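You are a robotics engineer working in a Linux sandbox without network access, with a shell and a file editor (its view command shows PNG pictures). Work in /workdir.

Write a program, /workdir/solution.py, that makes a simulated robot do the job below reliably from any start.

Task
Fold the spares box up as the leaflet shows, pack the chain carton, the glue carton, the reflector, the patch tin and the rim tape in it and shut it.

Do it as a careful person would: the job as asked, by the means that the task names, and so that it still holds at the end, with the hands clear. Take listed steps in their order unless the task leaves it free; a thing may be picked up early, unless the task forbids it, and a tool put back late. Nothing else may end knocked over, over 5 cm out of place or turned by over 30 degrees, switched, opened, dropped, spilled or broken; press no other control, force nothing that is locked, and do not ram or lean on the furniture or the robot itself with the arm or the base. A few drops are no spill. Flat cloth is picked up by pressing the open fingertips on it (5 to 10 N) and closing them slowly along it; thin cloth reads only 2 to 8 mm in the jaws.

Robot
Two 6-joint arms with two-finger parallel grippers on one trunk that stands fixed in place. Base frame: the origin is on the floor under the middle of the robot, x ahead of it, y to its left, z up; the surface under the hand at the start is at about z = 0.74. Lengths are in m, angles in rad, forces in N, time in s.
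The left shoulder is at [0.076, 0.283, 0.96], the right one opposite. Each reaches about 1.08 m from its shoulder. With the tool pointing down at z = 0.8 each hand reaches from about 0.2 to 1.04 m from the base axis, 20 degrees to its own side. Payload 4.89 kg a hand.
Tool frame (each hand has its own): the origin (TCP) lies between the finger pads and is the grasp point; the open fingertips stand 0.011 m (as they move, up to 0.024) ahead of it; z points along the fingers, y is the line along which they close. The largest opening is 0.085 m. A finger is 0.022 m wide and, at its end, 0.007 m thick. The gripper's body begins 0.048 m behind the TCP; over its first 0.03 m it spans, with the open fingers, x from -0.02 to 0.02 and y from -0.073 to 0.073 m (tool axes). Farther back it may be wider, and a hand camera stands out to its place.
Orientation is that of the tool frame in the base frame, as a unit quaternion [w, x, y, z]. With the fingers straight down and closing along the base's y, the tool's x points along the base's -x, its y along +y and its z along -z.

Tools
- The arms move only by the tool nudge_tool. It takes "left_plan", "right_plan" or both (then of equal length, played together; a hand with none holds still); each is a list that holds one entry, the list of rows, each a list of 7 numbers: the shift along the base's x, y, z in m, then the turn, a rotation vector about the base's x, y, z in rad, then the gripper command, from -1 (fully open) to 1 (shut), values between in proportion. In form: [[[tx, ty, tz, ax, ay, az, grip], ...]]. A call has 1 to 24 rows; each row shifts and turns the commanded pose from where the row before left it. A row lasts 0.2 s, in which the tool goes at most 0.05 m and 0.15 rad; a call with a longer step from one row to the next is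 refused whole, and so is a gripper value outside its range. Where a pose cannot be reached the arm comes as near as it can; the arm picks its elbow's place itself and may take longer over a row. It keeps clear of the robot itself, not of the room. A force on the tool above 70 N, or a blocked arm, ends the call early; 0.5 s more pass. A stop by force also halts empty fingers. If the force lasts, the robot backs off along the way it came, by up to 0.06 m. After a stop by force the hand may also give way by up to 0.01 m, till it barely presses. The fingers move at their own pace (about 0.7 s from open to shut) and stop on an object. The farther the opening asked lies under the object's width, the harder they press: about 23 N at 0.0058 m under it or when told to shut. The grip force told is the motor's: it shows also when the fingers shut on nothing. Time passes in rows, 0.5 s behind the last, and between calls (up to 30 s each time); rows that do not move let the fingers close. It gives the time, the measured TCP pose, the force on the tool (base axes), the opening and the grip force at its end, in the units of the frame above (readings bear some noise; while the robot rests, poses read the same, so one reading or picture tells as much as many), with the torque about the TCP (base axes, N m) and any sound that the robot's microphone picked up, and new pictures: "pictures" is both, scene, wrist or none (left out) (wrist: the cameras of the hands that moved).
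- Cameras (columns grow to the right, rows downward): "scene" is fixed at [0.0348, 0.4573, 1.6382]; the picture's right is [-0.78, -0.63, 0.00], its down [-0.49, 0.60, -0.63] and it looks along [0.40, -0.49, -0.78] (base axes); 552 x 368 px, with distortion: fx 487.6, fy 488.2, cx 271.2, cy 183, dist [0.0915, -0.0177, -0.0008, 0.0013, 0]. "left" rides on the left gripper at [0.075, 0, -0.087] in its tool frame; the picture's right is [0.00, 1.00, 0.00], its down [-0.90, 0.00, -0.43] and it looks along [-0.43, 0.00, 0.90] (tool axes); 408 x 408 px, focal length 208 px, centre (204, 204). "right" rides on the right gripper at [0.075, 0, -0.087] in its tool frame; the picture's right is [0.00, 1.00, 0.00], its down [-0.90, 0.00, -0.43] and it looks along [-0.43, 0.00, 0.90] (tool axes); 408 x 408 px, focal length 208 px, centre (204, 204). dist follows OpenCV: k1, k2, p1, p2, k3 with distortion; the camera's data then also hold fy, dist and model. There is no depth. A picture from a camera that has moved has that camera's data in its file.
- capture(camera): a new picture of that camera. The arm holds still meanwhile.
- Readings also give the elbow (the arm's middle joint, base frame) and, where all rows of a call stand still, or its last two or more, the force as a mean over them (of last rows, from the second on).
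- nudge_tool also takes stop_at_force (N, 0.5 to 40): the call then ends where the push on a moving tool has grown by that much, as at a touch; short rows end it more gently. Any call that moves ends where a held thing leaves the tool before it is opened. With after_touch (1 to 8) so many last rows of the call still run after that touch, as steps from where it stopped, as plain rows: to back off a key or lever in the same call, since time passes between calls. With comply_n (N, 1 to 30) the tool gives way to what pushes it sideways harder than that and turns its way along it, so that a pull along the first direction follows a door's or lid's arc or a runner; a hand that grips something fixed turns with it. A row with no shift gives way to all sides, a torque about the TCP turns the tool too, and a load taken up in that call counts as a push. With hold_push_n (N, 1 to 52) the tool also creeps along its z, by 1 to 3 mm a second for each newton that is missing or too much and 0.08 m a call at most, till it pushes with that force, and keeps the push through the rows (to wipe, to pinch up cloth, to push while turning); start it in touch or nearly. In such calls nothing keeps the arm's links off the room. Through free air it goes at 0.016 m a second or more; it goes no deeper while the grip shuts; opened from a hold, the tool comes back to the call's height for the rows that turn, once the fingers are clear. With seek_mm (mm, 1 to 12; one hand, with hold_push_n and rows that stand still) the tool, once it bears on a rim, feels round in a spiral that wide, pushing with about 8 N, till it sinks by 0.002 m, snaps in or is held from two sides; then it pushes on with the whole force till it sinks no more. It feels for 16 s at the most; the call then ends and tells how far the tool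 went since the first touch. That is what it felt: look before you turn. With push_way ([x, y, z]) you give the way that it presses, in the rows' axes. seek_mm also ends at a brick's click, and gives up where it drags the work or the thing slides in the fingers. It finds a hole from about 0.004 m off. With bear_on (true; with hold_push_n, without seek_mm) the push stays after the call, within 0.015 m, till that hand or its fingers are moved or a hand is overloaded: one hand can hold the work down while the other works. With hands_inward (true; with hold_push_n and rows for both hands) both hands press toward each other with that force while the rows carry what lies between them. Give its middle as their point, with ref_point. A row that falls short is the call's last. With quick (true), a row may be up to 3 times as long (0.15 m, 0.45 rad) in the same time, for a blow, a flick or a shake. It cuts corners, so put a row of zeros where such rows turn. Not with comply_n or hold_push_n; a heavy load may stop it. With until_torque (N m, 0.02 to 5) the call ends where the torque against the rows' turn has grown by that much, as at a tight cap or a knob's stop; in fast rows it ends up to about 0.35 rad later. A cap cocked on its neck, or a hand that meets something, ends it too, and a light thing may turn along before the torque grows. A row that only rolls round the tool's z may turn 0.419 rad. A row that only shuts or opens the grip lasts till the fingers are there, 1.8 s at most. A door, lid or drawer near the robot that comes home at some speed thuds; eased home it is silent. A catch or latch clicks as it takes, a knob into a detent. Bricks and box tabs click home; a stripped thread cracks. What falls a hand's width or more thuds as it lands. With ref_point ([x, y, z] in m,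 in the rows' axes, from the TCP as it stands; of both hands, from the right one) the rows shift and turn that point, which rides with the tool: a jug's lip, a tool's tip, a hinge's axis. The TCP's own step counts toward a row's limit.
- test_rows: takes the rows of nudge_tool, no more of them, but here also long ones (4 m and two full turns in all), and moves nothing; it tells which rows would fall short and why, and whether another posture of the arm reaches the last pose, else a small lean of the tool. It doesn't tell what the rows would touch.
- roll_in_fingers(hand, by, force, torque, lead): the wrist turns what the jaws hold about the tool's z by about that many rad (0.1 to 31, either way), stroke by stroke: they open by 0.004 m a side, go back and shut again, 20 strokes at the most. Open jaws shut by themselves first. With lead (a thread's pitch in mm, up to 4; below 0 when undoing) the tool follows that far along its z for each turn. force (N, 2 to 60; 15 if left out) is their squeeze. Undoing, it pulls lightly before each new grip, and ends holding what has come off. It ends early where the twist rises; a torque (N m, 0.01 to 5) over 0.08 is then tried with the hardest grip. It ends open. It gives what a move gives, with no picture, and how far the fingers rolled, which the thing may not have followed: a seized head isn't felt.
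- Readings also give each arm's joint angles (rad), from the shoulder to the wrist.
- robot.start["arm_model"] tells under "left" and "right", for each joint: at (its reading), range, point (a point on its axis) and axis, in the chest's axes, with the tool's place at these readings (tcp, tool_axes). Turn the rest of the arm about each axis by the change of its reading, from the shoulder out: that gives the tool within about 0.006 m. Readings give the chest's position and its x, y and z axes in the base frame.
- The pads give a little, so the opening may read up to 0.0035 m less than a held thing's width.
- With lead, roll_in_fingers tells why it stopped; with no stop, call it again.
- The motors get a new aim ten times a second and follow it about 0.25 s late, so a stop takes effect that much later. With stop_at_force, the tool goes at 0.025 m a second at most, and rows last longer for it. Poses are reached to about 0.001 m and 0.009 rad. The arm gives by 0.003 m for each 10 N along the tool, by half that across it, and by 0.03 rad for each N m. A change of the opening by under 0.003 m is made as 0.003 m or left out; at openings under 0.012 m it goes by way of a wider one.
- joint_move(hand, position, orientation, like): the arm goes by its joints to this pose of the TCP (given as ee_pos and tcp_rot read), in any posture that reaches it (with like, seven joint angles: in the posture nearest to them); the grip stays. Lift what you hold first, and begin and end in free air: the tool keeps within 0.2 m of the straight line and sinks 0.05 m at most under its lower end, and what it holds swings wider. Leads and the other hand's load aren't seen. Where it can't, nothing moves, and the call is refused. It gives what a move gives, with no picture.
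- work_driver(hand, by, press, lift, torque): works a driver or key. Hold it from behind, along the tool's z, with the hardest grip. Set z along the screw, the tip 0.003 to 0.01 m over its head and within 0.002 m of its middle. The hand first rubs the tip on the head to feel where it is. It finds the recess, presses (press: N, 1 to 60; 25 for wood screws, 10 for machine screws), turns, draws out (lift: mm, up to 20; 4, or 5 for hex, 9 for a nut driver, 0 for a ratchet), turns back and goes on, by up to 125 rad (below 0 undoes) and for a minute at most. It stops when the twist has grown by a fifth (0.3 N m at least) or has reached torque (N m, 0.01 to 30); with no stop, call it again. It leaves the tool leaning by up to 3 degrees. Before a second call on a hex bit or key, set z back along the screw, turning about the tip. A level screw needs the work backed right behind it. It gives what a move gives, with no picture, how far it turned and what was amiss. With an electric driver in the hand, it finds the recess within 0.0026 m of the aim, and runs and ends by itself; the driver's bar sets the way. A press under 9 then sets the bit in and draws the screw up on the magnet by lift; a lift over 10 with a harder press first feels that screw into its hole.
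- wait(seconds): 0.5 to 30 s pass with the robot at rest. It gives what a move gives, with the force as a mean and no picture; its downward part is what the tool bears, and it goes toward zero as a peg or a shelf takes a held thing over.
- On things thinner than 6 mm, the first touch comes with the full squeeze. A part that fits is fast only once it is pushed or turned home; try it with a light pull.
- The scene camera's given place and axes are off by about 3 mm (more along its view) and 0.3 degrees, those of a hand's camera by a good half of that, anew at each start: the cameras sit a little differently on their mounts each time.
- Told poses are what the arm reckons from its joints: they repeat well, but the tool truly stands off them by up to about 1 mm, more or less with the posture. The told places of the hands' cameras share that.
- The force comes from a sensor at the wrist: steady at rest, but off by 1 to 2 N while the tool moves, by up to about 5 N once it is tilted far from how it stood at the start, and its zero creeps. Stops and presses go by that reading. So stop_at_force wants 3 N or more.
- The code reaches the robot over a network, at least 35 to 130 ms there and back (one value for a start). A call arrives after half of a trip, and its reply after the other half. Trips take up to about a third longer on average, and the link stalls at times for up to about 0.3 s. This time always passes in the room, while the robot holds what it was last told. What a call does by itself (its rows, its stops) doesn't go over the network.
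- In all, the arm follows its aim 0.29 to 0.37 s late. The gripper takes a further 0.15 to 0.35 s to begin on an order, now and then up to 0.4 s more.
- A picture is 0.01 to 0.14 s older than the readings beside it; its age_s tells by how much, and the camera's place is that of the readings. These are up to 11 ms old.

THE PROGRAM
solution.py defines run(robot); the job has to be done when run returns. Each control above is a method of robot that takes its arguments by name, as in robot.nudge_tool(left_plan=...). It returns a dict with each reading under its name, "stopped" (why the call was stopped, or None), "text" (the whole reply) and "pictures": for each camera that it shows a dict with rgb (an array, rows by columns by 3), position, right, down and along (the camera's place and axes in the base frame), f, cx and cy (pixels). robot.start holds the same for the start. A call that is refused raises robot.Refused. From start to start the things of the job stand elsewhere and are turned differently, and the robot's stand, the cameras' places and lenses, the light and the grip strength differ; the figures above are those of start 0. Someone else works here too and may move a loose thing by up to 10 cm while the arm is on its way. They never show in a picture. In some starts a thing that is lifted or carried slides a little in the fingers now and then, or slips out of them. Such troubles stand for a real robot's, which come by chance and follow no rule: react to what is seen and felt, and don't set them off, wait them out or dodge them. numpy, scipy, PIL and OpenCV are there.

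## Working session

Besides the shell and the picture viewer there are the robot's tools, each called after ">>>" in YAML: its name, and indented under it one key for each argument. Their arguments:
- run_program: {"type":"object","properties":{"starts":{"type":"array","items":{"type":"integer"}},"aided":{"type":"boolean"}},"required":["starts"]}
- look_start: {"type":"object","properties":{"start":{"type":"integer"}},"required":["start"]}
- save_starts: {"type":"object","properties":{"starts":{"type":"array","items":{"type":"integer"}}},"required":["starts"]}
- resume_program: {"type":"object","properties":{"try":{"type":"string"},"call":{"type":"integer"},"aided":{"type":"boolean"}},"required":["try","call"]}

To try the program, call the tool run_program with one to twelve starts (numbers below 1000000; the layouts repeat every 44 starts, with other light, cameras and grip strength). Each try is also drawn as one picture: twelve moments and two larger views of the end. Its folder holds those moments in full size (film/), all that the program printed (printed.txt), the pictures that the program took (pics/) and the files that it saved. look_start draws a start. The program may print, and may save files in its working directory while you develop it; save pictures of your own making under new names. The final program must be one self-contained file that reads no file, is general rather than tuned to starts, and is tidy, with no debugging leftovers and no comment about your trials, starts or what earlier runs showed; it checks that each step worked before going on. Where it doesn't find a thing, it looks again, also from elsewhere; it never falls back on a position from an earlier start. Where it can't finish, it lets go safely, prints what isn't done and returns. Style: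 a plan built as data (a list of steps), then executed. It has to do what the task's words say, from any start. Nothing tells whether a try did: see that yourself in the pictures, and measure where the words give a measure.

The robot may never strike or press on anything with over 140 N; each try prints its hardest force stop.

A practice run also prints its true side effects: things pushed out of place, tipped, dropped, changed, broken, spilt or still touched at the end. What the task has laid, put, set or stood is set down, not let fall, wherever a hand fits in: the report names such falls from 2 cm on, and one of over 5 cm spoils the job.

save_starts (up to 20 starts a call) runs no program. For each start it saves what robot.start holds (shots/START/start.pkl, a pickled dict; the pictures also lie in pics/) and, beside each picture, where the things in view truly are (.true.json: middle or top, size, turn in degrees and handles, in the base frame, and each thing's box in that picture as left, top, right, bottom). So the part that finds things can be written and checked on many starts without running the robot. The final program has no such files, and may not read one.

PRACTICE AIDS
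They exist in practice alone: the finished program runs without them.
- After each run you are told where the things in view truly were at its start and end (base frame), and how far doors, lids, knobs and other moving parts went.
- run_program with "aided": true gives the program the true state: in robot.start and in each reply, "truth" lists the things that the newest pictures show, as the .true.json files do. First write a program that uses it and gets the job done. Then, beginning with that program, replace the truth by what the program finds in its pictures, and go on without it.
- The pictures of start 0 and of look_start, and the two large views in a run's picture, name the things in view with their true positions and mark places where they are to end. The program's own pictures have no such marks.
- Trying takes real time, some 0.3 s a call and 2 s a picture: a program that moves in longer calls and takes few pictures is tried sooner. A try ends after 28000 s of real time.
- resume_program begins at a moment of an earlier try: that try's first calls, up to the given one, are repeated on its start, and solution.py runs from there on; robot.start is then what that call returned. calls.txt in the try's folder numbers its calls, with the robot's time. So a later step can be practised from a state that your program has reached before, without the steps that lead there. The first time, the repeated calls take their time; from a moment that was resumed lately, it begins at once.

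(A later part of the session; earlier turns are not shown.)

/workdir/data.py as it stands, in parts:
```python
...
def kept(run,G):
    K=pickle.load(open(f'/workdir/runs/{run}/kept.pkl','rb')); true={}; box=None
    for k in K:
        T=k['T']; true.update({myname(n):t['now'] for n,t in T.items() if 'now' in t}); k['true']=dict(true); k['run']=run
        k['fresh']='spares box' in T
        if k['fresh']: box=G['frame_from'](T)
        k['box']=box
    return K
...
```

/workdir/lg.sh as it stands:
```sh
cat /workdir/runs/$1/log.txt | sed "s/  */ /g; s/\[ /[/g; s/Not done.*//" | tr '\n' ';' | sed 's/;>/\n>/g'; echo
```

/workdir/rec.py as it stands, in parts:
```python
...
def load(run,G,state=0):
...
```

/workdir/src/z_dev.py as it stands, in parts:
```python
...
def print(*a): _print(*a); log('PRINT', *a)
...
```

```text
truly, parts that move: spares box left side turns from 90 (shut) to 0 (open) degrees: 0 at the start, 0 to 155.9 on the way, 89.7 at the end; spares box left front ear turns from 90 (shut) to 0 (open) degrees: -0 at the start, -62 to 162.9 on the way, 89.6 at the end; spares box left back ear turns from 90 (shut) to 0 (open) degrees: 0 at the start, -62 to 163.7 on the way, 89.5 at the end; spares box front wall turns from 90 (shut) to 0 (open) degrees: -0 at the start, -0.2 to 90.6 on the way, 89.5 at the end; spares box back wall turns from 90 (shut) to 0 (open) degrees: -0 at the start, -0.1 to 89.1 on the way, 87.7 at the end; spares box wall top turns from 90 (shut) to 0 (open) degrees: -0 at the start, -0.2 to 87 on the way, 86.1 at the end; spares box left lid wing turns from 90 (shut) to 0 (open) degrees: 0 at the start, 0 to 157.4 on the way, 91.1 at the end; spares box inner wall turns from 90 (shut) to 0 (open) degrees: -0 at the start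, -0 to 128 on the way, 93.1 at the end
The box is folded, packed and shut.

start 50: the program ran to its end; ended at 1385 s after 624 calls; force stops 0; side effects: none; picture: runs/055_start50/film.png
truly, at the start (base frame, m): spares box middle [0.383, -0.193, 0.741], turned 170.0 degrees; chain carton middle [0.423, 0.305, 0.76], turned 3.0 degrees; spares box inside top [0.382, -0.195, 0.743], turned 170.0 degrees; glue carton middle [0.426, 0.235, 0.759], turned -4.0 degrees; reflector middle [0.38, 0.171, 0.758], turned 5.0 degrees; patch tin middle [0.467, 0.152, 0.758], turned 10.0 degrees; rim tape middle [0.392, 0.093, 0.757], turned 0.0 degrees; box leaflet middle [0.688, -0.221, 0.873], turned -81.0 degrees; spares box left side middle [0.509, -0.215, 0.741], turned to 0.0 degrees (shut 90.0, open 0.0); spares box left front ear middle [0.529, -0.099, 0.741], turned to -0.0 degrees (shut 90.0, open 0.0); spares box left back ear middle [0.488, -0.331, 0.741], turned to 0.0 degrees (shut 90.0, open 0.0); spares box front wall middle [0.403, -0.076, 0.741], turned to -0.0 degrees (shut 90.0, open 0.0); spares board middle [0.422, 0.193, 0.744], turned 0.0 degrees; spares box wall top middle [0.408, -0.047, 0.741], turned to -0.0 degrees (shut 90.0, open 0.0); spares box back wall middle [0.362, -0.309, 0.741], turned to -0.0 degrees (shut 90.0, open 0.0); spares box inner wall middle [0.413, -0.018, 0.741], turned to -0.0 degrees (shut 90.0, open 0.0)
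truly, at the end (base frame, m): spares box middle [0.464, -0.353, 0.741], turned -166.0 degrees; spares box inside top [0.465, -0.355, 0.743], turned -166.0 degrees; spares box lid middle [0.466, -0.36, 0.791], turned to 94.4 degrees (shut 90.0, open 0.0); spares box right back ear middle [0.416, -0.457, 0.768], turned to 89.5 degrees (shut 90.0, open 0.0); spares box back wall middle [0.487, -0.443, 0.768], turned to 87.7 degrees (shut 90.0, open 0.0); spares box right lid wing middle [0.371, -0.382, 0.77], turned to 89.7 degrees (shut 90.0, open 0.0); spares box right side middle [0.366, -0.379, 0.768], turned to 89.7 degrees (shut 90.0, open 0.0); spares box left back ear middle [0.556, -0.421, 0.768], turned to 89.5 degrees (shut 90.0, open 0.0); spares box wall top middle [0.442, -0.267, 0.795], turned to 85.7 degrees (shut 90.0, open 0.0); spares box left lid wing middle [0.558, -0.333, 0.77], turned to 92.3 degrees (shut 90.0, open 0.0); spares box left side middle [0.563, -0.328, 0.768], turned to 89.7 degrees (shut 90.0, open 0.0); spares box inner wall middle [0.443, -0.271, 0.769], turned to 93.5 degrees (shut 90.0, open 0.0); spares box lid flap middle [0.444, -0.276, 0.766], turned to 85.4 degrees (shut 90.0, open 0.0); spares box right front ear middle [0.372, -0.286, 0.768], turned to 89.6 degrees (shut 90.0, open 0.0); spares box front wall middle [0.441, -0.264, 0.768], turned to 89.5 degrees (shut 90.0, open 0.0); spares box left front ear middle [0.512, -0.25, 0.768], turned to 89.6 degrees (shut 90.0, open 0.0)
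truly, parts that move: spares box left side turns from 90 (shut) to 0 (open) degrees: 0 at the start, 0 to 157.2 on the way, 89.7 at the end; spares box left front ear turns from 90 (shut) to 0 (open) degrees: -0 at the start, -66.5 to 162.4 on the way, 89.6 at the end; spares box left back ear turns from 90 (shut) to 0 (open) degrees: 0 at the start, -66.4 to 161.9 on the way, 89.5 at the end; spares box front wall turns from 90 (shut) to 0 (open) degrees: -0 at the start, -0.1 to 90.6 on the way, 89.5 at the end; spares box wall top turns from 90 (shut) to 0 (open) degrees: -0 at the start, -0.2 to 87.1 on the way, 85.7 at the end; spares box back wall turns from 90 (shut) to 0 (open) degrees: -0 at the start, -0.2 to 89.6 on the way, 87.7 at the end; spares box inner wall turns from 90 (shut) to 0 (open) degrees: -0 at the start, -0 to 129.8 on the way, 93.5 at the end; spares box lid flap turns from 90 (shut) to 0 (open) degrees: 0 at the start, 0 to 123.7 on the way, 85.4 at the end
The box is folded, packed and shut.

start 51: the program ran to its end; ended at 1310 s after 563 calls; force stops 0; side effects: none; picture: runs/055_start51/film.png
truly, at the start (base frame, m): spares box middle [0.358, -0.118, 0.741], turned -172.0 degrees; chain carton middle [0.368, 0.393, 0.76], turned 16.0 degrees; spares box inside top [0.358, -0.12, 0.743], turned -172.0 degrees; glue carton middle [0.388, 0.326, 0.759], turned 9.0 degrees; reflector middle [0.358, 0.253, 0.758], turned 18.0 degrees; patch tin middle [0.447, 0.256, 0.758], turned 23.0 degrees; rim tape middle [0.388, 0.18, 0.757], turned 13.0 degrees; box leaflet middle [0.703, -0.148, 0.873], turned -83.0 degrees; spares box left side middle [0.485, -0.1, 0.741], turned to 0.0 degrees (shut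 90.0, open 0.0); spares box left front ear middle [0.468, 0.016, 0.741], turned to -0.0 degrees (shut 90.0, open 0.0); spares box left back ear middle [0.501, -0.216, 0.741], turned to 0.0 degrees (shut 90.0, open 0.0); spares board middle [0.394, 0.284, 0.744], turned 13.0 degrees; spares box front wall middle [0.341, -0.001, 0.741], turned to -0.0 degrees (shut 90.0, open 0.0); spares box back wall middle [0.375, -0.235, 0.741], turned to -0.0 degrees (shut 90.0, open 0.0); spares box wall top middle [0.337, 0.028, 0.741], turned to -0.0 degrees (shut 90.0, open 0.0); spares box left lid wing middle [0.508, -0.334, 0.741], turned to 0.0 degrees (shut 90.0, open 0.0)
truly, at the end (base frame, m): spares box middle [0.447, -0.107, 0.741], turned -162.0 degrees; chain carton middle [0.402, -0.096, 0.754], turned 107.0 degrees; spares box inside top [0.447, -0.109, 0.743], turned -162.0 degrees; glue carton middle [0.49, -0.103, 0.753], turned 17.0 degrees; reflector middle [0.475, -0.052, 0.752], turned -72.0 degrees; patch tin middle [0.426, -0.167, 0.752], turned -132.0 degrees; rim tape middle [0.5, -0.145, 0.751], turned -80.0 degrees; spares box lid middle [0.449, -0.114, 0.791], turned to 94.4 degrees (shut 90.0, open 0.0); spares box right back ear middle [0.404, -0.214, 0.768], turned to 89.5 degrees (shut 90.0, open 0.0); spares box back wall middle [0.475, -0.196, 0.768], turned to 87.7 degrees (shut 90.0, open 0.0); spares box right lid wing middle [0.355, -0.141, 0.77], turned to 89.8 degrees (shut 90.0, open 0.0); spares box right side middle [0.35, -0.138, 0.768], turned to 89.7 degrees (shut 90.0, open 0.0); spares box left back ear middle [0.542, -0.17, 0.768], turned to 89.5 degrees (shut 90.0, open 0.0); spares box wall top middle [0.42, -0.023, 0.795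], turned to 86.0 degrees (shut 90.0, open 0.0); spares box left lid wing middle [0.54, -0.082, 0.77], turned to 90.4 degrees (shut 90.0, open 0.0); spares box left side middle [0.543, -0.077, 0.768], turned to 89.7 degrees (shut 90.0, open 0.0)
truly, parts that move: spares box left side turns from 90 (shut) to 0 (open) degrees: 0 at the start, 0 to 156.3 on the way, 89.7 at the end; spares box left front ear turns from 90 (shut) to 0 (open) degrees: -0 at the start, -63.4 to 164.6 on the way, 89.6 at the end; spares box left back ear turns from 90 (shut) to 0 (open) degrees: 0 at the start, -63.4 to 164.2 on the way, 89.5 at the end; spares box front wall turns from 90 (shut) to 0 (open) degrees: -0 at the start, -0 to 90.6 on the way, 89.5 at the end; spares box back wall turns from 90 (shut) to 0 (open) degrees: -0 at the start, -0.1 to 88.7 on the way, 87.7 at the end; spares box wall top turns from 90 (shut) to 0 (open) degrees: -0 at the start, -0 to 86.8 on the way, 86 at the end; spares box left lid wing turns from 90 (shut) to 0 (open) degrees: 0 at the start, 0 to 156.5 on the way, 90.4 at the end; spares box lid flap turns from 90 (shut) to 0 (open) degrees: 0 at the start, 0 to 124.1 on the way, 85.4 at the end
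The box is folded, packed and shut.

start 55: the program ran to its end; ended at 1388 s after 616 calls; force stops 0; side effects: none; picture: runs/055_start55/film.png
truly, at the start (base frame, m): spares box middle [0.36, -0.083, 0.741], turned -163.0 degrees; chain carton middle [0.494, 0.4, 0.76], turned -7.0 degrees; spares box inside top [0.361, -0.085, 0.743], turned -163.0 degrees; glue carton middle [0.486, 0.33, 0.759], turned -14.0 degrees; reflector middle [0.43, 0.275, 0.758], turned -5.0 degrees; patch tin middle [0.513, 0.243, 0.758], turned 0.0 degrees; rim tape middle [0.429, 0.196, 0.757], turned -10.0 degrees; box leaflet middle [0.674, -0.116, 0.873], turned -88.0 degrees; spares board middle [0.475, 0.289, 0.744], turned -10.0 degrees; spares box left side middle [0.483, -0.047, 0.741], turned to 0.0 degrees (shut 90.0, open 0.0); spares box left back ear middle [0.516, -0.16, 0.741], turned to 0.0 degrees (shut 90.0, open 0.0); spares box left front ear middle [0.449, 0.066, 0.741], turned to -0.0 degrees (shut 90.0, open 0.0); spares box back wall middle [0.394, -0.197, 0.741], turned to -0.0 degrees (shut 90.0, open 0.0); spares box left lid wing middle [0.54, -0.275, 0.741], turned to 0.0 degrees (shut 90.0, open 0.0); spares box front wall middle [0.326, 0.03, 0.741], turned to -0.0 degrees (shut 90.0, open 0.0); spares box wall top middle [0.318, 0.059, 0.741], turned to -0.0 degrees (shut 90.0, open 0.0)
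truly, at the end (base frame, m): spares box middle [0.4, -0.23, 0.741], turned -161.0 degrees; chain carton middle [0.354, -0.216, 0.754], turned -71.0 degrees; spares box lid middle [0.402, -0.237, 0.791], turned to 94.4 degrees (shut 90.0, open 0.0); spares box right back ear middle [0.36, -0.337, 0.768], turned to 89.5 degrees (shut 90.0, open 0.0); spares box back wall middle [0.43, -0.318, 0.768], turned to 87.7 degrees (shut 90.0, open 0.0); spares box right lid wing middle [0.31, -0.265, 0.77], turned to 90.1 degrees (shut 90.0, open 0.0); spares box right side middle [0.304, -0.263, 0.768], turned to 90.5 degrees (shut 90.0, open 0.0); spares box left back ear middle [0.496, -0.291, 0.768], turned to 89.5 degrees (shut 90.0, open 0.0); spares box wall top middle [0.372, -0.146, 0.795], turned to 85.7 degrees (shut 90.0, open 0.0); spares box left lid wing middle [0.493, -0.203, 0.77], turned to 90.0 degrees (shut 90.0, open 0.0); spares box left side middle [0.496, -0.198, 0.768], turned to 90.4 degrees (shut 90.0, open 0.0); spares box inner wall middle [0.373, -0.15, 0.769], turned to 93.5 degrees (shut 90.0, open 0.0); spares box front wall middle [0.371, -0.143, 0.768], turned to 89.5 degrees (shut 90.0, open 0.0); box leaflet middle [0.674, -0.116, 0.873], turned -88.0 degrees; spares board middle [0.475, 0.289, 0.744], turned -10.0 degrees
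truly, parts that move: spares box left side turns from 90 (shut) to 0 (open) degrees: 0 at the start, 0 to 155.8 on the way, 90.4 at the end; spares box left back ear turns from 90 (shut) to 0 (open) degrees: 0 at the start, -61.8 to 163.2 on the way, 89.5 at the end; spares box left front ear turns from 90 (shut) to 0 (open) degrees: -0 at the start, -61.8 to 165.1 on the way, 89.6 at the end; spares box back wall turns from 90 (shut) to 0 (open) degrees: -0 at the start, -0.3 to 89.1 on the way, 87.7 at the end; spares box left lid wing turns from 90 (shut) to 0 (open) degrees: 0 at the start, 0 to 155.9 on the way, 90 at the end; spares box front wall turns from 90 (shut) to 0 (open) degrees: -0 at the start, -0.3 to 90.6 on the way, 89.5 at the end; spares box wall top turns from 90 (shut) to 0 (open) degrees: -0 at the start, -0.2 to 88 on the way, 85.7 at the end; spares box lid flap turns from 90 (shut) to 0 (open) degrees: 0 at the start, -0.3 to 124.2 on the way, 85.4 at the end
Trying again, as the patch tin is not between the fingers.
The box is folded, packed and shut.

start 58: the program ran to its end; ended at 1357 s after 606 calls; force stops 0; side effects: none; picture: runs/055_start58/film.png
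truly, at the start (base frame, m): spares box middle [0.453, -0.174, 0.741], turned -176.0 degrees; chain carton middle [0.315, 0.118, 0.76], turned 114.0 degrees; spares box inside top [0.453, -0.176, 0.743], turned -176.0 degrees; glue carton middle [0.379, 0.146, 0.759], turned 107.0 degrees; reflector middle [0.455, 0.125, 0.758], turned 116.0 degrees; patch tin middle [0.442, 0.213, 0.758], turned 121.0 degrees; rim tape middle [0.524, 0.164, 0.757], turned 111.0 degrees; box leaflet middle [0.722, -0.182, 0.873], turned -83.0 degrees; spares box left side middle [0.581, -0.165, 0.741], turned to 0.0 degrees (shut 90.0, open 0.0); spares box left front ear middle [0.572, -0.047, 0.741], turned to -0.0 degrees (shut 90.0, open 0.0); spares box left back ear middle [0.589, -0.282, 0.741], turned to 0.0 degrees (shut 90.0, open 0.0); spares box front wall middle [0.444, -0.056, 0.741], turned to -0.0 degrees (shut 90.0, open 0.0); spares box back wall middle [0.462, -0.292, 0.741], turned to -0.0 degrees (shut 90.0, open 0.0); spares box wall top middle [0.442, -0.026, 0.741], turned to -0.0 degrees (shut 90.0, open 0.0); spares box inner wall middle [0.44, 0.003, 0.741], turned to -0.0 degrees (shut 90.0, open 0.0); spares box left lid wing middle [0.588, -0.4, 0.741], turned to 0.0 degrees (shut 90.0, open 0.0)
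truly, at the end (base frame, m): spares box middle [0.438, -0.329, 0.741], turned -175.0 degrees; spares box inside top [0.438, -0.331, 0.743], turned -175.0 degrees; spares box lid middle [0.439, -0.337, 0.791], turned to 94.3 degrees (shut 90.0, open 0.0); spares box right back ear middle [0.373, -0.424, 0.768], turned to 89.5 degrees (shut 90.0, open 0.0); spares box back wall middle [0.446, -0.422, 0.768], turned to 87.7 degrees (shut 90.0, open 0.0); spares box right lid wing middle [0.342, -0.342, 0.77], turned to 89.7 degrees (shut 90.0, open 0.0); spares box right side middle [0.337, -0.338, 0.768], turned to 89.7 degrees (shut 90.0, open 0.0); spares box wall top middle [0.431, -0.241, 0.795], turned to 85.3 degrees (shut 90.0, open 0.0); spares box left side middle [0.539, -0.321, 0.768], turned to 89.7 degrees (shut 90.0, open 0.0); spares box lid flap middle [0.431, -0.25, 0.766], turned to 85.5 degrees (shut 90.0, open 0.0); spares box inner wall middle [0.431, -0.245, 0.769], turned to 93.9 degrees (shut 90.0, open 0.0); spares box right front ear middle [0.359, -0.247, 0.768], turned to 89.6 degrees (shut 90.0, open 0.0); spares box front wall middle [0.43, -0.238, 0.768], turned to 89.5 degrees (shut 90.0, open 0.0); spares box left front ear middle [0.503, -0.235, 0.768], turned to 89.6 degrees (shut 90.0, open 0.0); box leaflet middle [0.722, -0.182, 0.873], turned -83.0 degrees; spares board middle [0.42, 0.157, 0.744], turned 111.0 degrees
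truly, parts that move: spares box left side turns from 90 (shut) to 0 (open) degrees: 0 at the start, 0 to 154 on the way, 89.7 at the end; spares box left front ear turns from 90 (shut) to 0 (open) degrees: -0 at the start, -55.9 to 164.2 on the way, 89.6 at the end; spares box left back ear turns from 90 (shut) to 0 (open) degrees: 0 at the start, -55.9 to 164.4 on the way, 89.5 at the end; spares box front wall turns from 90 (shut) to 0 (open) degrees: -0 at the start, -0.1 to 90.6 on the way, 89.5 at the end; spares box back wall turns from 90 (shut) to 0 (open) degrees: -0 at the start, -0.1 to 88.5 on the way, 87.7 at the end; spares box wall top turns from 90 (shut) to 0 (open) degrees: -0 at the start, -0.3 to 86.9 on the way, 85.3 at the end; spares box inner wall turns from 90 (shut) to 0 (open) degrees: -0 at the start, -0 to 128.8 on the way, 93.9 at the end; spares box left lid wing turns from 90 (shut) to 0 (open) degrees: 0 at the start, 0 to 156.6 on the way, 90.4 at the end
The box is folded, packed and shut.

start 78: the program ran to its end; ended at 1498 s after 647 calls; force stops 0; side effects: none; picture: runs/055_start78/film.png
truly, at the start (base frame, m): spares box middle [0.347, -0.215, 0.741], turned -163.0 degrees; chain carton middle [0.456, 0.087, 0.76], turned -175.0 degrees; spares box inside top [0.347, -0.217, 0.743], turned -163.0 degrees; glue carton middle [0.449, 0.156, 0.759], turned 178.0 degrees; reflector middle [0.492, 0.222, 0.758], turned -173.0 degrees; patch tin middle [0.405, 0.237, 0.758], turned -168.0 degrees; rim tape middle [0.477, 0.3, 0.757], turned -178.0 degrees; box leaflet middle [0.676, -0.178, 0.873], turned -85.0 degrees; spares board middle [0.451, 0.199, 0.744], turned -178.0 degrees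; spares box left back ear middle [0.503, -0.291, 0.741], turned to 0.0 degrees (shut 90.0, open 0.0); spares box left lid wing middle [0.527, -0.406, 0.741], turned to 0.0 degrees (shut 90.0, open 0.0); spares box left side middle [0.469, -0.179, 0.741], turned to 0.0 degrees (shut 90.0, open 0.0); spares box back wall middle [0.381, -0.329, 0.741], turned to -0.0 degrees (shut 90.0, open 0.0); spares box lid middle [0.413, -0.437, 0.741], turned to 0.0 degrees (shut 90.0, open 0.0); spares box left front ear middle [0.435, -0.066, 0.741], turned to -0.0 degrees (shut 90.0, open 0.0); spares box lid flap middle [0.445, -0.541, 0.741], turned to 0.0 degrees (shut 90.0, open 0.0)
truly, at the end (base frame, m): spares box middle [0.464, -0.334, 0.741], turned -163.0 degrees; spares box inside top [0.464, -0.336, 0.743], turned -163.0 degrees; spares box lid middle [0.466, -0.341, 0.791], turned to 94.4 degrees (shut 90.0, open 0.0); spares box right back ear middle [0.421, -0.44, 0.768], turned to 89.7 degrees (shut 90.0, open 0.0); spares box back wall middle [0.491, -0.423, 0.768], turned to 87.8 degrees (shut 90.0, open 0.0); spares box right lid wing middle [0.373, -0.367, 0.77], turned to 89.9 degrees (shut 90.0, open 0.0); spares box right side middle [0.367, -0.364, 0.768], turned to 89.7 degrees (shut 90.0, open 0.0); spares box left back ear middle [0.559, -0.398, 0.768], turned to 89.6 degrees (shut 90.0, open 0.0); spares box wall top middle [0.438, -0.25, 0.795], turned to 86.9 degrees (shut 90.0, open 0.0); spares box left lid wing middle [0.557, -0.31, 0.77], turned to 91.6 degrees (shut 90.0, open 0.0); spares box left side middle [0.561, -0.305, 0.768], turned to 89.7 degrees (shut 90.0, open 0.0); spares box lid flap middle [0.44, -0.258, 0.766], turned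 to 85.4 degrees (shut 90.0, open 0.0); spares box inner wall middle [0.439, -0.254, 0.769], turned to 92.3 degrees (shut 90.0, open 0.0); spares box right front ear middle [0.369, -0.271, 0.768], turned to 89.6 degrees (shut 90.0, open 0.0); spares box front wall middle [0.437, -0.247, 0.768], turned to 89.5 degrees (shut 90.0, open 0.0); spares box left front ear middle [0.507, -0.229, 0.768], turned to 89.6 degrees (shut 90.0, open 0.0)
truly, parts that move: spares box left back ear turns from 90 (shut) to 0 (open) degrees: 0 at the start, -64.5 to 164.4 on the way, 89.6 at the end; spares box left lid wing turns from 90 (shut) to 0 (open) degrees: 0 at the start, 0 to 158.7 on the way, 91.6 at the end; spares box left side turns from 90 (shut) to 0 (open) degrees: 0 at the start, 0 to 156.6 on the way, 89.7 at the end; spares box back wall turns from 90 (shut) to 0 (open) degrees: -0 at the start, -0.8 to 88.7 on the way, 87.8 at the end; spares box lid turns from 90 (shut) to 0 (open) degrees: 0 at the start, -0.2 to 94.4 on the way, 94.4 at the end; spares box left front ear turns from 90 (shut) to 0 (open) degrees: -0 at the start, -64.5 to 164.2 on the way, 89.6 at the end; spares box lid flap turns from 90 (shut) to 0 (open) degrees: 0 at the start, -0.3 to 126.4 on the way, 85.4 at the end; spares box right lid wing turns from 90 (shut) to 0 (open) degrees: 0 at the start, 0 to 157.2 on the way, 89.9 at the end
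Trying again, as the chain carton slipped out of the fingers.
Trying again, as the glue carton is not between the fingers.
The box is folded, packed and shut.

start 86: the program ran to its end; ended at 1404 s after 608 calls; force stops 0; side effects: none; picture: runs/055_start86/film.png
truly, at the start (base frame, m): spares box middle [0.446, -0.182, 0.741], turned -169.0 degrees; chain carton middle [0.374, 0.107, 0.76], turned 125.0 degrees; spares box inside top [0.446, -0.183, 0.743], turned -169.0 degrees; glue carton middle [0.431, 0.148, 0.759], turned 118.0 degrees; reflector middle [0.51, 0.142, 0.758], turned 127.0 degrees; patch tin middle [0.479, 0.226, 0.758], turned 132.0 degrees; rim tape middle [0.57, 0.194, 0.757], turned 122.0 degrees; box leaflet middle [0.736, -0.274, 0.873], turned -81.0 degrees; spares box left back ear middle [0.594, -0.271, 0.741], turned to 0.0 degrees (shut 90.0, open 0.0); spares box left side middle [0.571, -0.156, 0.741], turned to 0.0 degrees (shut 90.0, open 0.0); spares board middle [0.469, 0.166, 0.744], turned 122.0 degrees; spares box left lid wing middle [0.608, -0.388, 0.741], turned to 0.0 degrees (shut 90.0, open 0.0); spares box left front ear middle [0.548, -0.041, 0.741], turned to -0.0 degrees (shut 90.0, open 0.0); inner tube box middle [0.74, 0.5, 0.692], turned -97.0 degrees; spares box back wall middle [0.469, -0.298, 0.741], turned to -0.0 degrees (shut 90.0, open 0.0); spares box lid middle [0.491, -0.408, 0.741], turned to 0.0 degrees (shut 90.0, open 0.0)
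truly, at the end (base frame, m): spares box middle [0.434, -0.366, 0.741], turned -168.0 degrees; spares box inside top [0.435, -0.367, 0.743], turned -168.0 degrees; spares box lid middle [0.436, -0.373, 0.791], turned to 94.3 degrees (shut 90.0, open 0.0); spares box right back ear middle [0.383, -0.468, 0.768], turned to 89.5 degrees (shut 90.0, open 0.0); spares box back wall middle [0.454, -0.456, 0.768], turned to 87.7 degrees (shut 90.0, open 0.0); spares box right lid wing middle [0.341, -0.391, 0.771], turned to 91.4 degrees (shut 90.0, open 0.0); spares box right side middle [0.335, -0.388, 0.768], turned to 89.6 degrees (shut 90.0, open 0.0); spares box wall top middle [0.415, -0.279, 0.795], turned to 85.6 degrees (shut 90.0, open 0.0); spares box left side middle [0.534, -0.344, 0.768], turned to 89.6 degrees (shut 90.0, open 0.0); spares box lid flap middle [0.417, -0.287, 0.766], turned to 85.5 degrees (shut 90.0, open 0.0); spares box inner wall middle [0.416, -0.283, 0.769], turned to 93.7 degrees (shut 90.0, open 0.0); spares box right front ear middle [0.345, -0.295, 0.768], turned to 89.6 degrees (shut 90.0, open 0.0); spares box front wall middle [0.415, -0.276, 0.768], turned to 89.5 degrees (shut 90.0, open 0.0); spares box left front ear middle [0.486, -0.264, 0.768], turned to 89.6 degrees (shut 90.0, open 0.0); box leaflet middle [0.736, -0.274, 0.873], turned -81.0 degrees; spares board middle [0.469, 0.166, 0.744], turned 122.0 degrees
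truly, parts that move: spares box left back ear turns from 90 (shut) to 0 (open) degrees: 0 at the start, -57.6 to 164 on the way, 89.6 at the end; spares box left side turns from 90 (shut) to 0 (open) degrees: 0 at the start, 0 to 154.5 on the way, 89.6 at the end; spares box left lid wing turns from 90 (shut) to 0 (open) degrees: 0 at the start, 0 to 157.4 on the way, 89.8 at the end; spares box left front ear turns from 90 (shut) to 0 (open) degrees: -0 at the start, -57.7 to 165.5 on the way, 89.6 at the end; spares box back wall turns from 90 (shut) to 0 (open) degrees: -0 at the start, -0.2 to 88.7 on the way, 87.7 at the end; spares box lid turns from 90 (shut) to 0 (open) degrees: 0 at the start, -0.1 to 94.3 on the way, 94.3 at the end; spares box right lid wing turns from 90 (shut) to 0 (open) degrees: 0 at the start, 0 to 158.2 on the way, 91.4 at the end; spares box lid flap turns from 90 (shut) to 0 (open) degrees: 0 at the start, -0.1 to 126.8 on the way, 85.5 at the end
The box is folded, packed and shut.

start 56: the program ran to its end; ended at 1384 s after 579 calls; force stops 0; side effects: none; picture: runs/055_start56/film.png
truly, at the start (base frame, m): spares box middle [0.453, -0.112, 0.741], turned 178.0 degrees; chain carton middle [0.452, 0.411, 0.76], turned -14.0 degrees; spares box inside top [0.453, -0.113, 0.743], turned 178.0 degrees; glue carton middle [0.436, 0.343, 0.759], turned -21.0 degrees; reflector middle [0.374, 0.295, 0.758], turned -12.0 degrees; patch tin middle [0.452, 0.253, 0.758], turned -7.0 degrees; rim tape middle [0.363, 0.217, 0.757], turned -17.0 degrees; box leaflet middle [0.724, -0.024, 0.873], turned -84.0 degrees; spares box left front ear middle [0.586, 0.001, 0.741], turned to -0.0 degrees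 (shut 90.0, open 0.0); spares box front wall middle [0.458, 0.007, 0.741], turned to -0.0 degrees (shut 90.0, open 0.0); spares box left side middle [0.581, -0.117, 0.741], turned to 0.0 degrees (shut 90.0, open 0.0); spares box wall top middle [0.459, 0.037, 0.741], turned to -0.0 degrees (shut 90.0, open 0.0); spares box inner wall middle [0.46, 0.066, 0.741], turned to -0.0 degrees (shut 90.0, open 0.0); spares board middle [0.42, 0.304, 0.744], turned -17.0 degrees; spares box left back ear middle [0.576, -0.234, 0.741], turned to 0.0 degrees (shut 90.0, open 0.0); spares box right front ear middle [0.33, 0.011, 0.741], turned to -0.0 degrees (shut 90.0, open 0.0)
truly, at the end (base frame, m): spares box middle [0.422, -0.166, 0.741], turned -152.0 degrees; chain carton middle [0.372, -0.162, 0.754], turned 119.0 degrees; spares box lid middle [0.425, -0.172, 0.791], turned to 94.4 degrees (shut 90.0, open 0.0); spares box back wall middle [0.466, -0.247, 0.768], turned to 87.7 degrees (shut 90.0, open 0.0); spares box right back ear middle [0.4, -0.278, 0.768], turned to 89.7 degrees (shut 90.0, open 0.0); spares box right lid wing middle [0.339, -0.215, 0.77], turned to 89.6 degrees (shut 90.0, open 0.0); spares box left back ear middle [0.528, -0.209, 0.768], turned to 89.7 degrees (shut 90.0, open 0.0); spares box right side middle [0.333, -0.214, 0.768], turned to 89.7 degrees (shut 90.0, open 0.0); spares box wall top middle [0.38, -0.088, 0.795], turned to 85.9 degrees (shut 90.0, open 0.0); spares box left lid wing middle [0.51, -0.124, 0.77], turned to 89.4 degrees (shut 90.0, open 0.0); spares box left side middle [0.512, -0.118, 0.768], turned to 89.7 degrees (shut 90.0, open 0.0); spares box inner wall middle [0.382, -0.091, 0.769], turned to 93.3 degrees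 (shut 90.0, open 0.0); spares box right front ear middle [0.317, -0.122, 0.768], turned to 89.6 degrees (shut 90.0, open 0.0); spares box front wall middle [0.379, -0.085, 0.768], turned to 89.5 degrees (shut 90.0, open 0.0); spares board middle [0.42, 0.304, 0.744], turned -17.0 degrees; box leaflet middle [0.724, -0.024, 0.873], turned -84.0 degrees
truly, parts that move: spares box left front ear turns from 90 (shut) to 0 (open) degrees: -0 at the start, -68.1 to 163.6 on the way, 89.6 at the end; spares box front wall turns from 90 (shut) to 0 (open) degrees: -0 at the start, -0.2 to 90.6 on the way, 89.5 at the end; spares box left side turns from 90 (shut) to 0 (open) degrees: 0 at the start, 0 to 157.7 on the way, 89.7 at the end; spares box wall top turns from 90 (shut) to 0 (open) degrees: -0 at the start, -0.3 to 88.1 on the way, 85.9 at the end; spares box inner wall turns from 90 (shut) to 0 (open) degrees: -0 at the start, -0 to 132.2 on the way, 93.3 at the end; spares box left back ear turns from 90 (shut) to 0 (open) degrees: 0 at the start, -68 to 163.2 on the way, 89.7 at the end; spares box right front ear turns from 90 (shut) to 0 (open) degrees: -0 at the start, -67.3 to 164.8 on the way, 89.6 at the end; spares box lid flap turns from 90 (shut) to 0 (open) degrees: 0 at the start, -0.8 to 121.3 on the way, 85.4 at the end
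The box is folded, packed and shut.

start 72: the program ran to its end; ended at 1349 s after 600 calls; force stops 0; side effects: none; picture: runs/055_start72/film.png
truly, at the start (base frame, m): spares box middle [0.401, -0.049, 0.741], turned -174.0 degrees; chain carton middle [0.499, 0.233, 0.76], turned -151.0 degrees; spares box inside top [0.401, -0.051, 0.743], turned -174.0 degrees; glue carton middle [0.465, 0.294, 0.759], turned -158.0 degrees; reflector middle [0.478, 0.372, 0.758], turned -149.0 degrees; patch tin middle [0.392, 0.35, 0.758], turned -144.0 degrees; rim tape middle [0.433, 0.437, 0.757], turned -154.0 degrees; box leaflet middle [0.691, -0.068, 0.873], turned -85.0 degrees; spares box left side middle [0.529, -0.036, 0.741], turned to 0.0 degrees (shut 90.0, open 0.0); spares box left front ear middle [0.516, 0.081, 0.741], turned to -0.0 degrees (shut 90.0, open 0.0); spares box left back ear middle [0.541, -0.153, 0.741], turned to 0.0 degrees (shut 90.0, open 0.0); spares box front wall middle [0.389, 0.068, 0.741], turned to -0.0 degrees (shut 90.0, open 0.0); spares box wall top middle [0.386, 0.098, 0.741], turned to -0.0 degrees (shut 90.0, open 0.0); spares box inner wall middle [0.383, 0.127, 0.741], turned to -0.0 degrees (shut 90.0, open 0.0); spares box back wall middle [0.413, -0.167, 0.741], turned to -0.0 degrees (shut 90.0, open 0.0); spares board middle [0.45, 0.334, 0.744], turned -154.0 degrees
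truly, at the end (base frame, m): spares box middle [0.426, -0.007, 0.741], turned -179.0 degrees; chain carton middle [0.387, 0.019, 0.754], turned -89.0 degrees; spares box inside top [0.426, -0.009, 0.743], turned -179.0 degrees; glue carton middle [0.469, -0.014, 0.753], turned 1.0 degrees; reflector middle [0.468, 0.037, 0.752], turned 91.0 degrees; patch tin middle [0.388, -0.058, 0.752], turned 62.0 degrees; rim tape middle [0.465, -0.06, 0.751], turned 68.0 degrees; spares box right back ear middle [0.355, -0.097, 0.768], turned to 89.5 degrees (shut 90.0, open 0.0); spares box back wall middle [0.428, -0.099, 0.768], turned to 87.7 degrees (shut 90.0, open 0.0); spares box lid middle [0.426, -0.014, 0.792], turned to 94.2 degrees (shut 90.0, open 0.0); spares box left back ear middle [0.5, -0.094, 0.768], turned to 89.6 degrees (shut 90.0, open 0.0); spares box right lid wing middle [0.329, -0.013, 0.771], turned to 91.3 degrees (shut 90.0, open 0.0); spares box right side middle [0.324, -0.009, 0.768], turned to 89.7 degrees (shut 90.0, open 0.0); spares box left lid wing middle [0.523, -0.009, 0.771], turned to 89.9 degrees (shut 90.0, open 0.0); spares box wall top middle [0.423, 0.082, 0.795], turned to 85.9 degrees (shut 90.0, open 0.0); spares box left side middle [0.527, -0.004, 0.768], turned to 89.6 degrees (shut 90.0, open 0.0)
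truly, parts that move: spares box left side turns from 90 (shut) to 0 (open) degrees: 0 at the start, 0 to 157.2 on the way, 89.6 at the end; spares box left front ear turns from 90 (shut) to 0 (open) degrees: -0 at the start, -66.4 to 163.6 on the way, 89.6 at the end; spares box left back ear turns from 90 (shut) to 0 (open) degrees: 0 at the start, -66.4 to 163.2 on the way, 89.6 at the end; spares box front wall turns from 90 (shut) to 0 (open) degrees: -0 at the start, -0.1 to 90.6 on the way, 89.5 at the end; spares box wall top turns from 90 (shut) to 0 (open) degrees: -0 at the start, -0.2 to 86.6 on the way, 85.9 at the end; spares box inner wall turns from 90 (shut) to 0 (open) degrees: -0 at the start, -0 to 124.8 on the way, 93.4 at the end; spares box back wall turns from 90 (shut) to 0 (open) degrees: -0 at the start, -0.1 to 89.2 on the way, 87.7 at the end; spares box lid flap turns from 90 (shut) to 0 (open) degrees: 0 at the start, -0.8 to 123.4 on the way, 85.7 at the end
The box is folded, packed and shut.

start 44: the program ran to its end; ended at 1400 s after 600 calls; force stops 0; side effects: none; picture: runs/055_start44/film.png
truly, at the start (base frame, m): spares box middle [0.391, -0.083, 0.741], turned -167.0 degrees; chain carton middle [0.583, 0.163, 0.76], turned -145.0 degrees; spares box inside top [0.392, -0.085, 0.743], turned -167.0 degrees; glue carton middle [0.542, 0.22, 0.759], turned -152.0 degrees; reflector middle [0.547, 0.299, 0.758], turned -143.0 degrees; patch tin middle [0.464, 0.268, 0.758], turned -138.0 degrees; rim tape middle [0.496, 0.358, 0.757], turned -148.0 degrees; box leaflet middle [0.679, -0.171, 0.873], turned -84.0 degrees; spares box left side middle [0.516, -0.055, 0.741], turned to 0.0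 degrees (shut 90.0, open 0.0); spares box left front ear middle [0.49, 0.059, 0.741], turned to -0.0 degrees (shut 90.0, open 0.0); spares box left back ear middle [0.542, -0.17, 0.741], turned to 0.0 degrees (shut 90.0, open 0.0); spares board middle [0.524, 0.258, 0.744], turned -148.0 degrees; spares box front wall middle [0.365, 0.032, 0.741], turned to -0.0 degrees (shut 90.0, open 0.0); spares box wall top middle [0.359, 0.061, 0.741], turned to -0.0 degrees (shut 90.0, open 0.0); spares box back wall middle [0.417, -0.199, 0.741], turned to -0.0 degrees (shut 90.0, open 0.0); spares box inner wall middle [0.352, 0.09, 0.741], turned to -0.0 degrees (shut 90.0, open 0.0)
truly, at the end (base frame, m): spares box middle [0.397, 0.013, 0.741], turned 172.0 degrees; chain carton middle [0.361, 0.046, 0.754], turned -98.0 degrees; spares box inside top [0.397, 0.011, 0.743], turned 172.0 degrees; glue carton middle [0.436, -0.002, 0.753], turned 171.0 degrees; reflector middle [0.444, 0.05, 0.752], turned -98.0 degrees; patch tin middle [0.352, -0.03, 0.752], turned 34.0 degrees; rim tape middle [0.426, -0.044, 0.751], turned 72.0 degrees; spares box back wall middle [0.384, -0.079, 0.768], turned to 87.9 degrees (shut 90.0, open 0.0); spares box right back ear middle [0.313, -0.065, 0.768], turned to 89.7 degrees (shut 90.0, open 0.0); spares box lid middle [0.396, 0.006, 0.791], turned to 94.2 degrees (shut 90.0, open 0.0); spares box left back ear middle [0.457, -0.085, 0.768], turned to 89.9 degrees (shut 90.0, open 0.0); spares box right lid wing middle [0.301, 0.022, 0.77], turned to 90.1 degrees (shut 90.0, open 0.0); spares box right side middle [0.297, 0.027, 0.768], turned to 89.6 degrees (shut 90.0, open 0.0); spares box left lid wing middle [0.493, -0.005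, 0.77], turned to 90.1 degrees (shut 90.0, open 0.0); spares box left side middle [0.498, -0.002, 0.768], turned to 89.6 degrees (shut 90.0, open 0.0); spares box wall top middle [0.41, 0.1, 0.795], turned to 85.1 degrees (shut 90.0, open 0.0)
truly, parts that move: spares box left side turns from 90 (shut) to 0 (open) degrees: 0 at the start, 0 to 156.5 on the way, 89.6 at the end; spares box left front ear turns from 90 (shut) to 0 (open) degrees: -0 at the start, -64.1 to 164.2 on the way, 89.6 at the end; spares box left back ear turns from 90 (shut) to 0 (open) degrees: 0 at the start, -64.1 to 163.5 on the way, 89.9 at the end; spares box front wall turns from 90 (shut) to 0 (open) degrees: -0 at the start, -0 to 90.6 on the way, 89.5 at the end; spares box wall top turns from 90 (shut) to 0 (open) degrees: -0 at the start, -0 to 85.9 on the way, 85.1 at the end; spares box back wall turns from 90 (shut) to 0 (open) degrees: -0 at the start, -0.1 to 89.2 on the way, 87.9 at the end; spares box inner wall turns from 90 (shut) to 0 (open) degrees: -0 at the start, -0 to 128 on the way, 94.1 at the end; spares box left lid wing turns from 90 (shut) to 0 (open) degrees: 0 at the start, 0 to 157.4 on the way, 90.1 at the end
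Trying again, as the glue carton is not where it was.
The box is folded, packed and shut.
```

```bash
cd /workdir && cp -r src src_055 && for s in 71 78 55; do echo == $s; sh lg.sh 055_start$s | grep -E "pack|Try|catch|\?look|!" | cut -c1-330; done
```

```text
== 71
> wall top over and the inner wall down l sp3 pin[-30 0]/90 calls 262 294; ! stop 302 stopped in row 3 (left hand): the held thing left the tool; the commanded pose is now the measured one; ! 313 heard: click, click; true wt=86 iw=93 fw=90
> pack the chain carton r sp73 calls 366 370; sight 373 chain carton [-2.1 1. -0.4] 0.96; set 46.0 6.7
> pack the glue carton r sp64 calls 387 388; sight 392 glue carton [-0.9 1.7 -0.8] 0.64; true l=9;PRINT Trying again, as the fingers do not get round the glue carton.
> pack the glue carton r sp64 calls 402 402; sight 405 glue carton [-0.7 2.6 0.1] 0.67; set 25.5 6.8
> pack the reflector r sp60 calls 419 419; sight 423 reflector [-0.1 0.9 -0. ] 1.00; set 35.9 10.8
> pack the patch tin r sp77 calls 437 437; sight 442 patch tin [0. 0.9 0. ] 0.73; ! stop 448 stopped in row 9 (right hand): the held thing left the tool; the commanded pose is now the measured one;PRINT Trying again, as the patch tin slipped out of the fingers.
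> pack the patch tin r sp77 calls 456 456; sight 459 patch tin [1.7 0.6 -0. ] 0.95; set 52.0 5.4
> pack the rim tape r sp35 calls 474 474; sight 478 rim tape [0.7 0.5 0. ] 0.80; set 49.7 4.9; slide r [-0. -75.] -8; true f=9; true l=0 bw=-0
> shut the lid r sp53 calls 627 628; seen bw=88 l=94 | true l=94 bw=88;PRINT The box is folded, packed and shut.;END t 1481 calls 654 look mean [-0.5 0.2 0.1] sd [0.4 1. 0.2] fs=90 ffe=91 fbe=92 ns=88 nfe=91 nbe=90 fw=90 wt=86 iw=93 bw=88 l=94 f=70 fW=91 nW=91;
== 78
> near back ear in r sp7 pin[30 -180]/-150 calls 193 224; seen nbe=91 ns=88 | true nbe=92; ?look l 246 [-2.7 0.6 0.2] 0.92/154 pics 1
> wall top over and the inner wall down l sp7 pin[-30 0]/90 calls 275 292; ! 315 heard: click, click; true wt=88 iw=92 fw=90 nfe=90 fs=89
> pack the chain carton r sp77 calls 368 372; sight 376 chain carton [0.1 -0.8 0.2] 0.65; ! stop 381 stopped in row 4 (right hand): the held thing left the tool; the commanded pose is now the measured one; ! stop 382 stopped in row 1 (right hand): the held thing left the tool; the commanded pose is now the measured one;PRINT Try
> pack the chain carton r sp77 calls 391 391; sight 395 chain carton [-2. -1.5 -0.7] 0.96; set 46.1 5.0
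> pack the glue carton r sp71 calls 410 410; sight 414 glue carton [0.3 -1.2 -0.4] 0.93;PRINT Trying again, as the glue carton is not between the fingers.
> pack the glue carton r sp71 calls 426 426; sight 430 glue carton [0.1 -0.6 0.8] 0.92; set 25.7 7.3
> pack the reflector r sp63 calls 444 444; sight 449 reflector [-0.9 -1.1 0.3] 1.00; set 36.0 6.8
> pack the patch tin r sp77 calls 463 463; sight 467 patch tin [0.8 -1.4 -0. ] 0.83; set 51.7 4.6
> pack the rim tape r sp43 calls 481 481; sight 485 rim tape [-0.6 -0.8 0. ] 0.85; set 49.6 5.4; true f=9; true bw=-0 l=0
> shut the lid r sp49 calls 620 621; seen bw=88 l=94 | true l=94 bw=88 f=85;PRINT The box is folded, packed and shut.;END t 1498 calls 647 look mean [-1.4 -0.5 -0.1] sd [0.6 0.8 0.1] fs=89 fbe=92 ffe=92 ns=90 nbe=92 nfe=90 fw=90 wt=88 iw=92 bw=88 l=94 f=85 fW=92 nW=91;
== 55
> wall top over and the inner wall down l sp6 pin[30 45]/180 calls 263 263; ! stop 272 stopped in row 3 (left hand): the held thing left the tool; the commanded pose is now the measured one; ! 293 heard: click, click; slide r [-45. 125.] 32; true wt=87; true iw=93; true fw=90 ffe=90
> pack the chain carton l sp42 calls 360 361; sight 365 chain carton [1.3 1. 0.9] 0.82; set 46.0 5.0
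> pack the glue carton r sp77 calls 379 381; sight 385 glue carton [0. 1.8 0.7] 0.96; set 25.6 7.0
> pack the reflector r sp77 calls 400 400; sight 405 reflector [1. -0.4 0.5] 1.00; set 36.0 6.5
> pack the patch tin r sp56 calls 419 419; sight 423 patch tin [-1.4 -0. -0. ] 0.63; true l=9 f=9;PRINT Trying again, as the patch tin is not between the fingers.
> pack the patch tin r sp56 calls 435 435; sight 439 patch tin [-0.9 -0.3 0. ] 0.74; set 51.6 5.0
> pack the rim tape r sp77 calls 453 453; sight 457 rim tape [0.6 -0.3 0. ] 0.80; set 49.9 5.4; true l=0 bw=-0
> shut the lid r sp35 calls 589 590; seen bw=88 l=94 | true l=94 bw=88;PRINT The box is folded, packed and shut.;END t 1388 calls 616 look mean [-0.1 -0.4 0.1] sd [0.5 1. 0.1] ns=89 nfe=91 nbe=90 fs=90 fbe=91 ffe=90 fw=90 wt=87 iw=93 bw=88 l=94 f=71 fW=90 nW=91;
```

View /workdir/runs/055_start78/film.png

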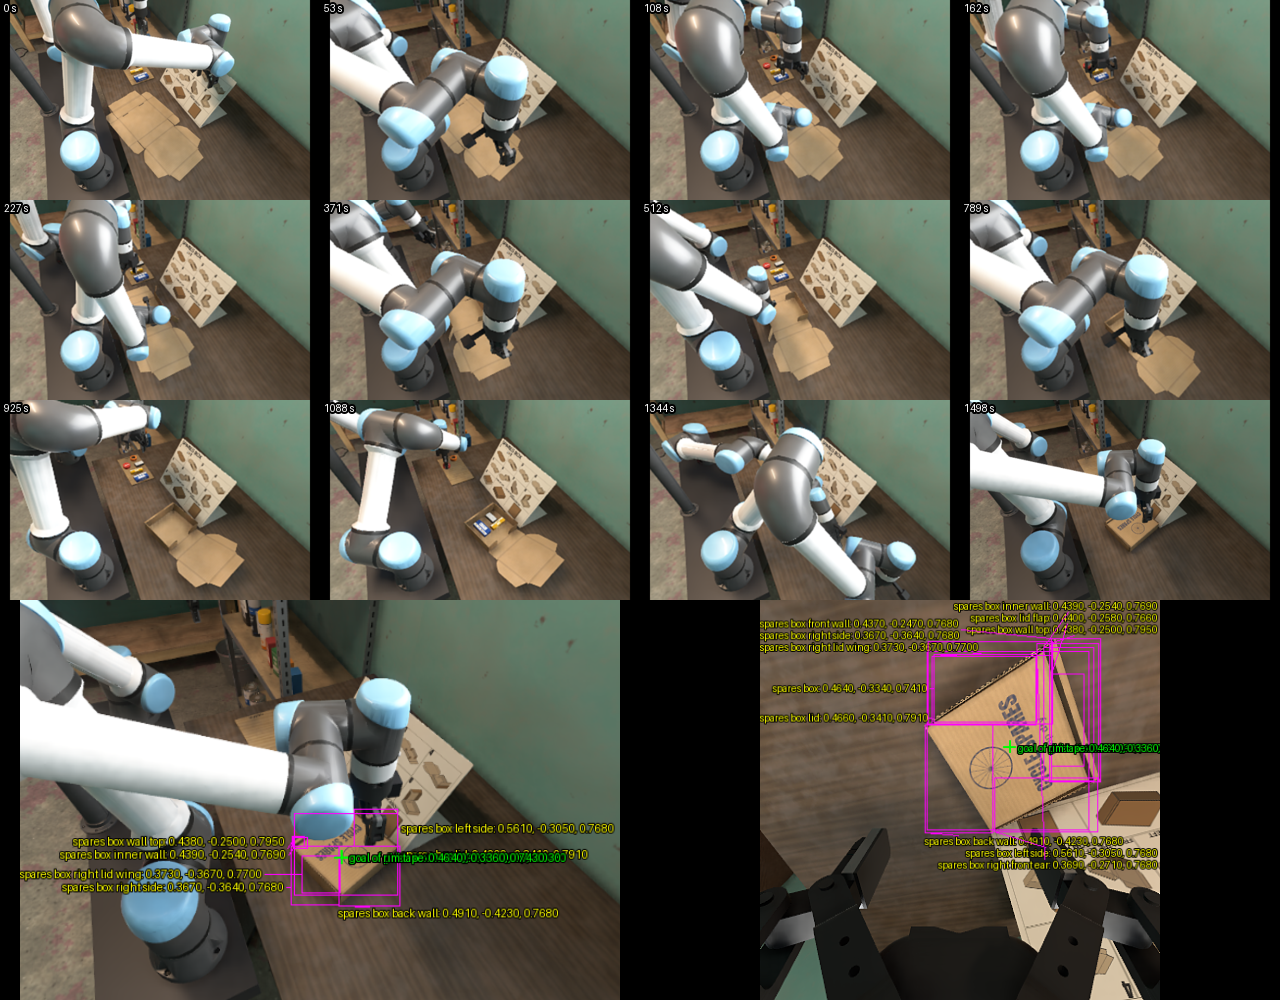

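```bash
cd /workdir && python3 - <<'E'
import pickle,glob,numpy as np
N=['chain carton','glue carton','reflector','patch tin','rim tape']
for s in (71,78,55,44):
    K=pickle.load(open(f'runs/055_start{s}/kept.pkl','rb')); last={}
    for k in K:
        for n in N:
            t=k['T'].get(n)
            if t:
                c=np.array(t['centre'])*1000
                if n in last and 4<np.linalg.norm(c-last[n][0]) and c[2]<775 and last[n][0][2]<775: print(s,n,'calls',last[n][2],k['call'],'moved',(c-last[n][0]).round(),'yaw',round(t['yaw']-last[n][1]),'z',c[2])
                last[n]=(c,t['yaw'],k['call'])
E
cd src; cat a_base.py b_arm.py c_model.py c_fit.py c_eyes.py d_fold.py e_pack.py f_plan.py | awk 'length>100{print NR": "length": "$0}'; grep -E "^(44[5-9]|45[0-6])\b" ../runs/055_start71/calls.txt | cut -c1-200; grep -E "^(37[7-9]|38[0-5])\b" ../runs/055_start78/calls.txt | cut -c1-200
```

```text
71 glue carton calls 392 398 moved [  5. -29.   0.] yaw 6 z 759.0
71 patch tin calls 442 452 moved [-33. -61.  -9.] yaw 101 z 749.0
71 chain carton calls 497 509 moved [-18.  77.   0.] yaw -8 z 754.0
71 glue carton calls 497 509 moved [-20.  64.   0.] yaw -9 z 753.0
71 reflector calls 497 509 moved [-12.  66.   0.] yaw -8 z 752.0
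71 patch tin calls 497 509 moved [-28.  75.   0.] yaw -8 z 752.0
71 rim tape calls 497 509 moved [-26.  63.   0.] yaw -9 z 751.0
78 glue carton calls 414 422 moved [-25. -55.   0.] yaw -19 z 759.0
55 patch tin calls 423 431 moved [-26.  77.   0.] yaw 4 z 758.0
44 chain carton calls 503 517 moved [21. 78.  0.] yaw -8 z 754.0
44 glue carton calls 503 517 moved [14. 67.  0.] yaw -9 z 753.0
44 reflector calls 503 517 moved [22. 66.  0.] yaw -8 z 752.0
44 patch tin calls 503 517 moved [10. 79.  0.] yaw -8 z 752.0
44 rim tape calls 503 517 moved [ 8. 68.  0.] yaw -8 z 751.0
44 patch tin calls 576 599 moved [ 1. -4.  0.] yaw 2 z 752.0
308: 101:             stopped = reply['stopped'] or ('out of reach' if 'out of reach' in reply['text'] else '')
464: 103:     return prism([(length / 2 * u, width / 2 * v, z) for u, v in ((1, 1), (-1, 1), (-1, -1), (1, -1))],
778: 101:     return max(fits, key=lambda found: (2 * found.share - 1) * found.count + 10 * (found is fits[0]))
815: 103:         if min(fit([view], card_tint, panels, found.frame, reaches=[2]).share for view in views) > 0.7:
993: 101:             self.folds.update({name.replace('side', f'{end} ear'): -35 for end in ('back', 'front')})
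1104: 101:         return self.jaws(side, FRONT - 45 * c - CARD / 2 * s, 45 * s + CARD / 2 * (1 - c), lean, gap)
1223: 104:         return Spot(np.array([x, BACK + y, CARD / 2 + z]), s * Y - c * Z, camera * (c * Y + s * Z), gap)
1226: 101:         return [self.on_wing(*way, 0, 30, 70), *(self.on_wing(*way, angle) for angle in (0, 45, 88)),
1309: 103:                 for wall, lid in ((88, 94), (88, 82), (88, 73), (82, 60), (65, 50), (50, 45), (14, 7))]
1341: 101:                 (25, a), (25, a + 20), (16, a + 20), (16, a))], -0.1 * Z) for a in range(0, 360, 20)}
1560: 101:                     yield Setup(min(spare, room.max()), hand, way, candidates[usable[room.argmax()]])
445 1008.0 s nudge_tool
446 1009.1 s wait
447 1010.6 s nudge_tool
448 1012.7 s nudge_tool
449 1014.4 s nudge_tool
450 1018.5 s nudge_tool
451 1019.4 s nudge_tool
452 1019.5 s capture
453 1024.1 s nudge_tool
454 1025.0 s nudge_tool
455 1025.1 s capture
456 1027.8 s nudge_tool
377 910.3 s nudge_tool
378 913.0 s nudge_tool
379 914.4 s nudge_tool
380 915.5 s wait
381 917.4 s nudge_tool
382 918.1 s nudge_tool
383 919.8 s nudge_tool
384 925.4 s nudge_tool
385 926.4 s nudge_tool
```

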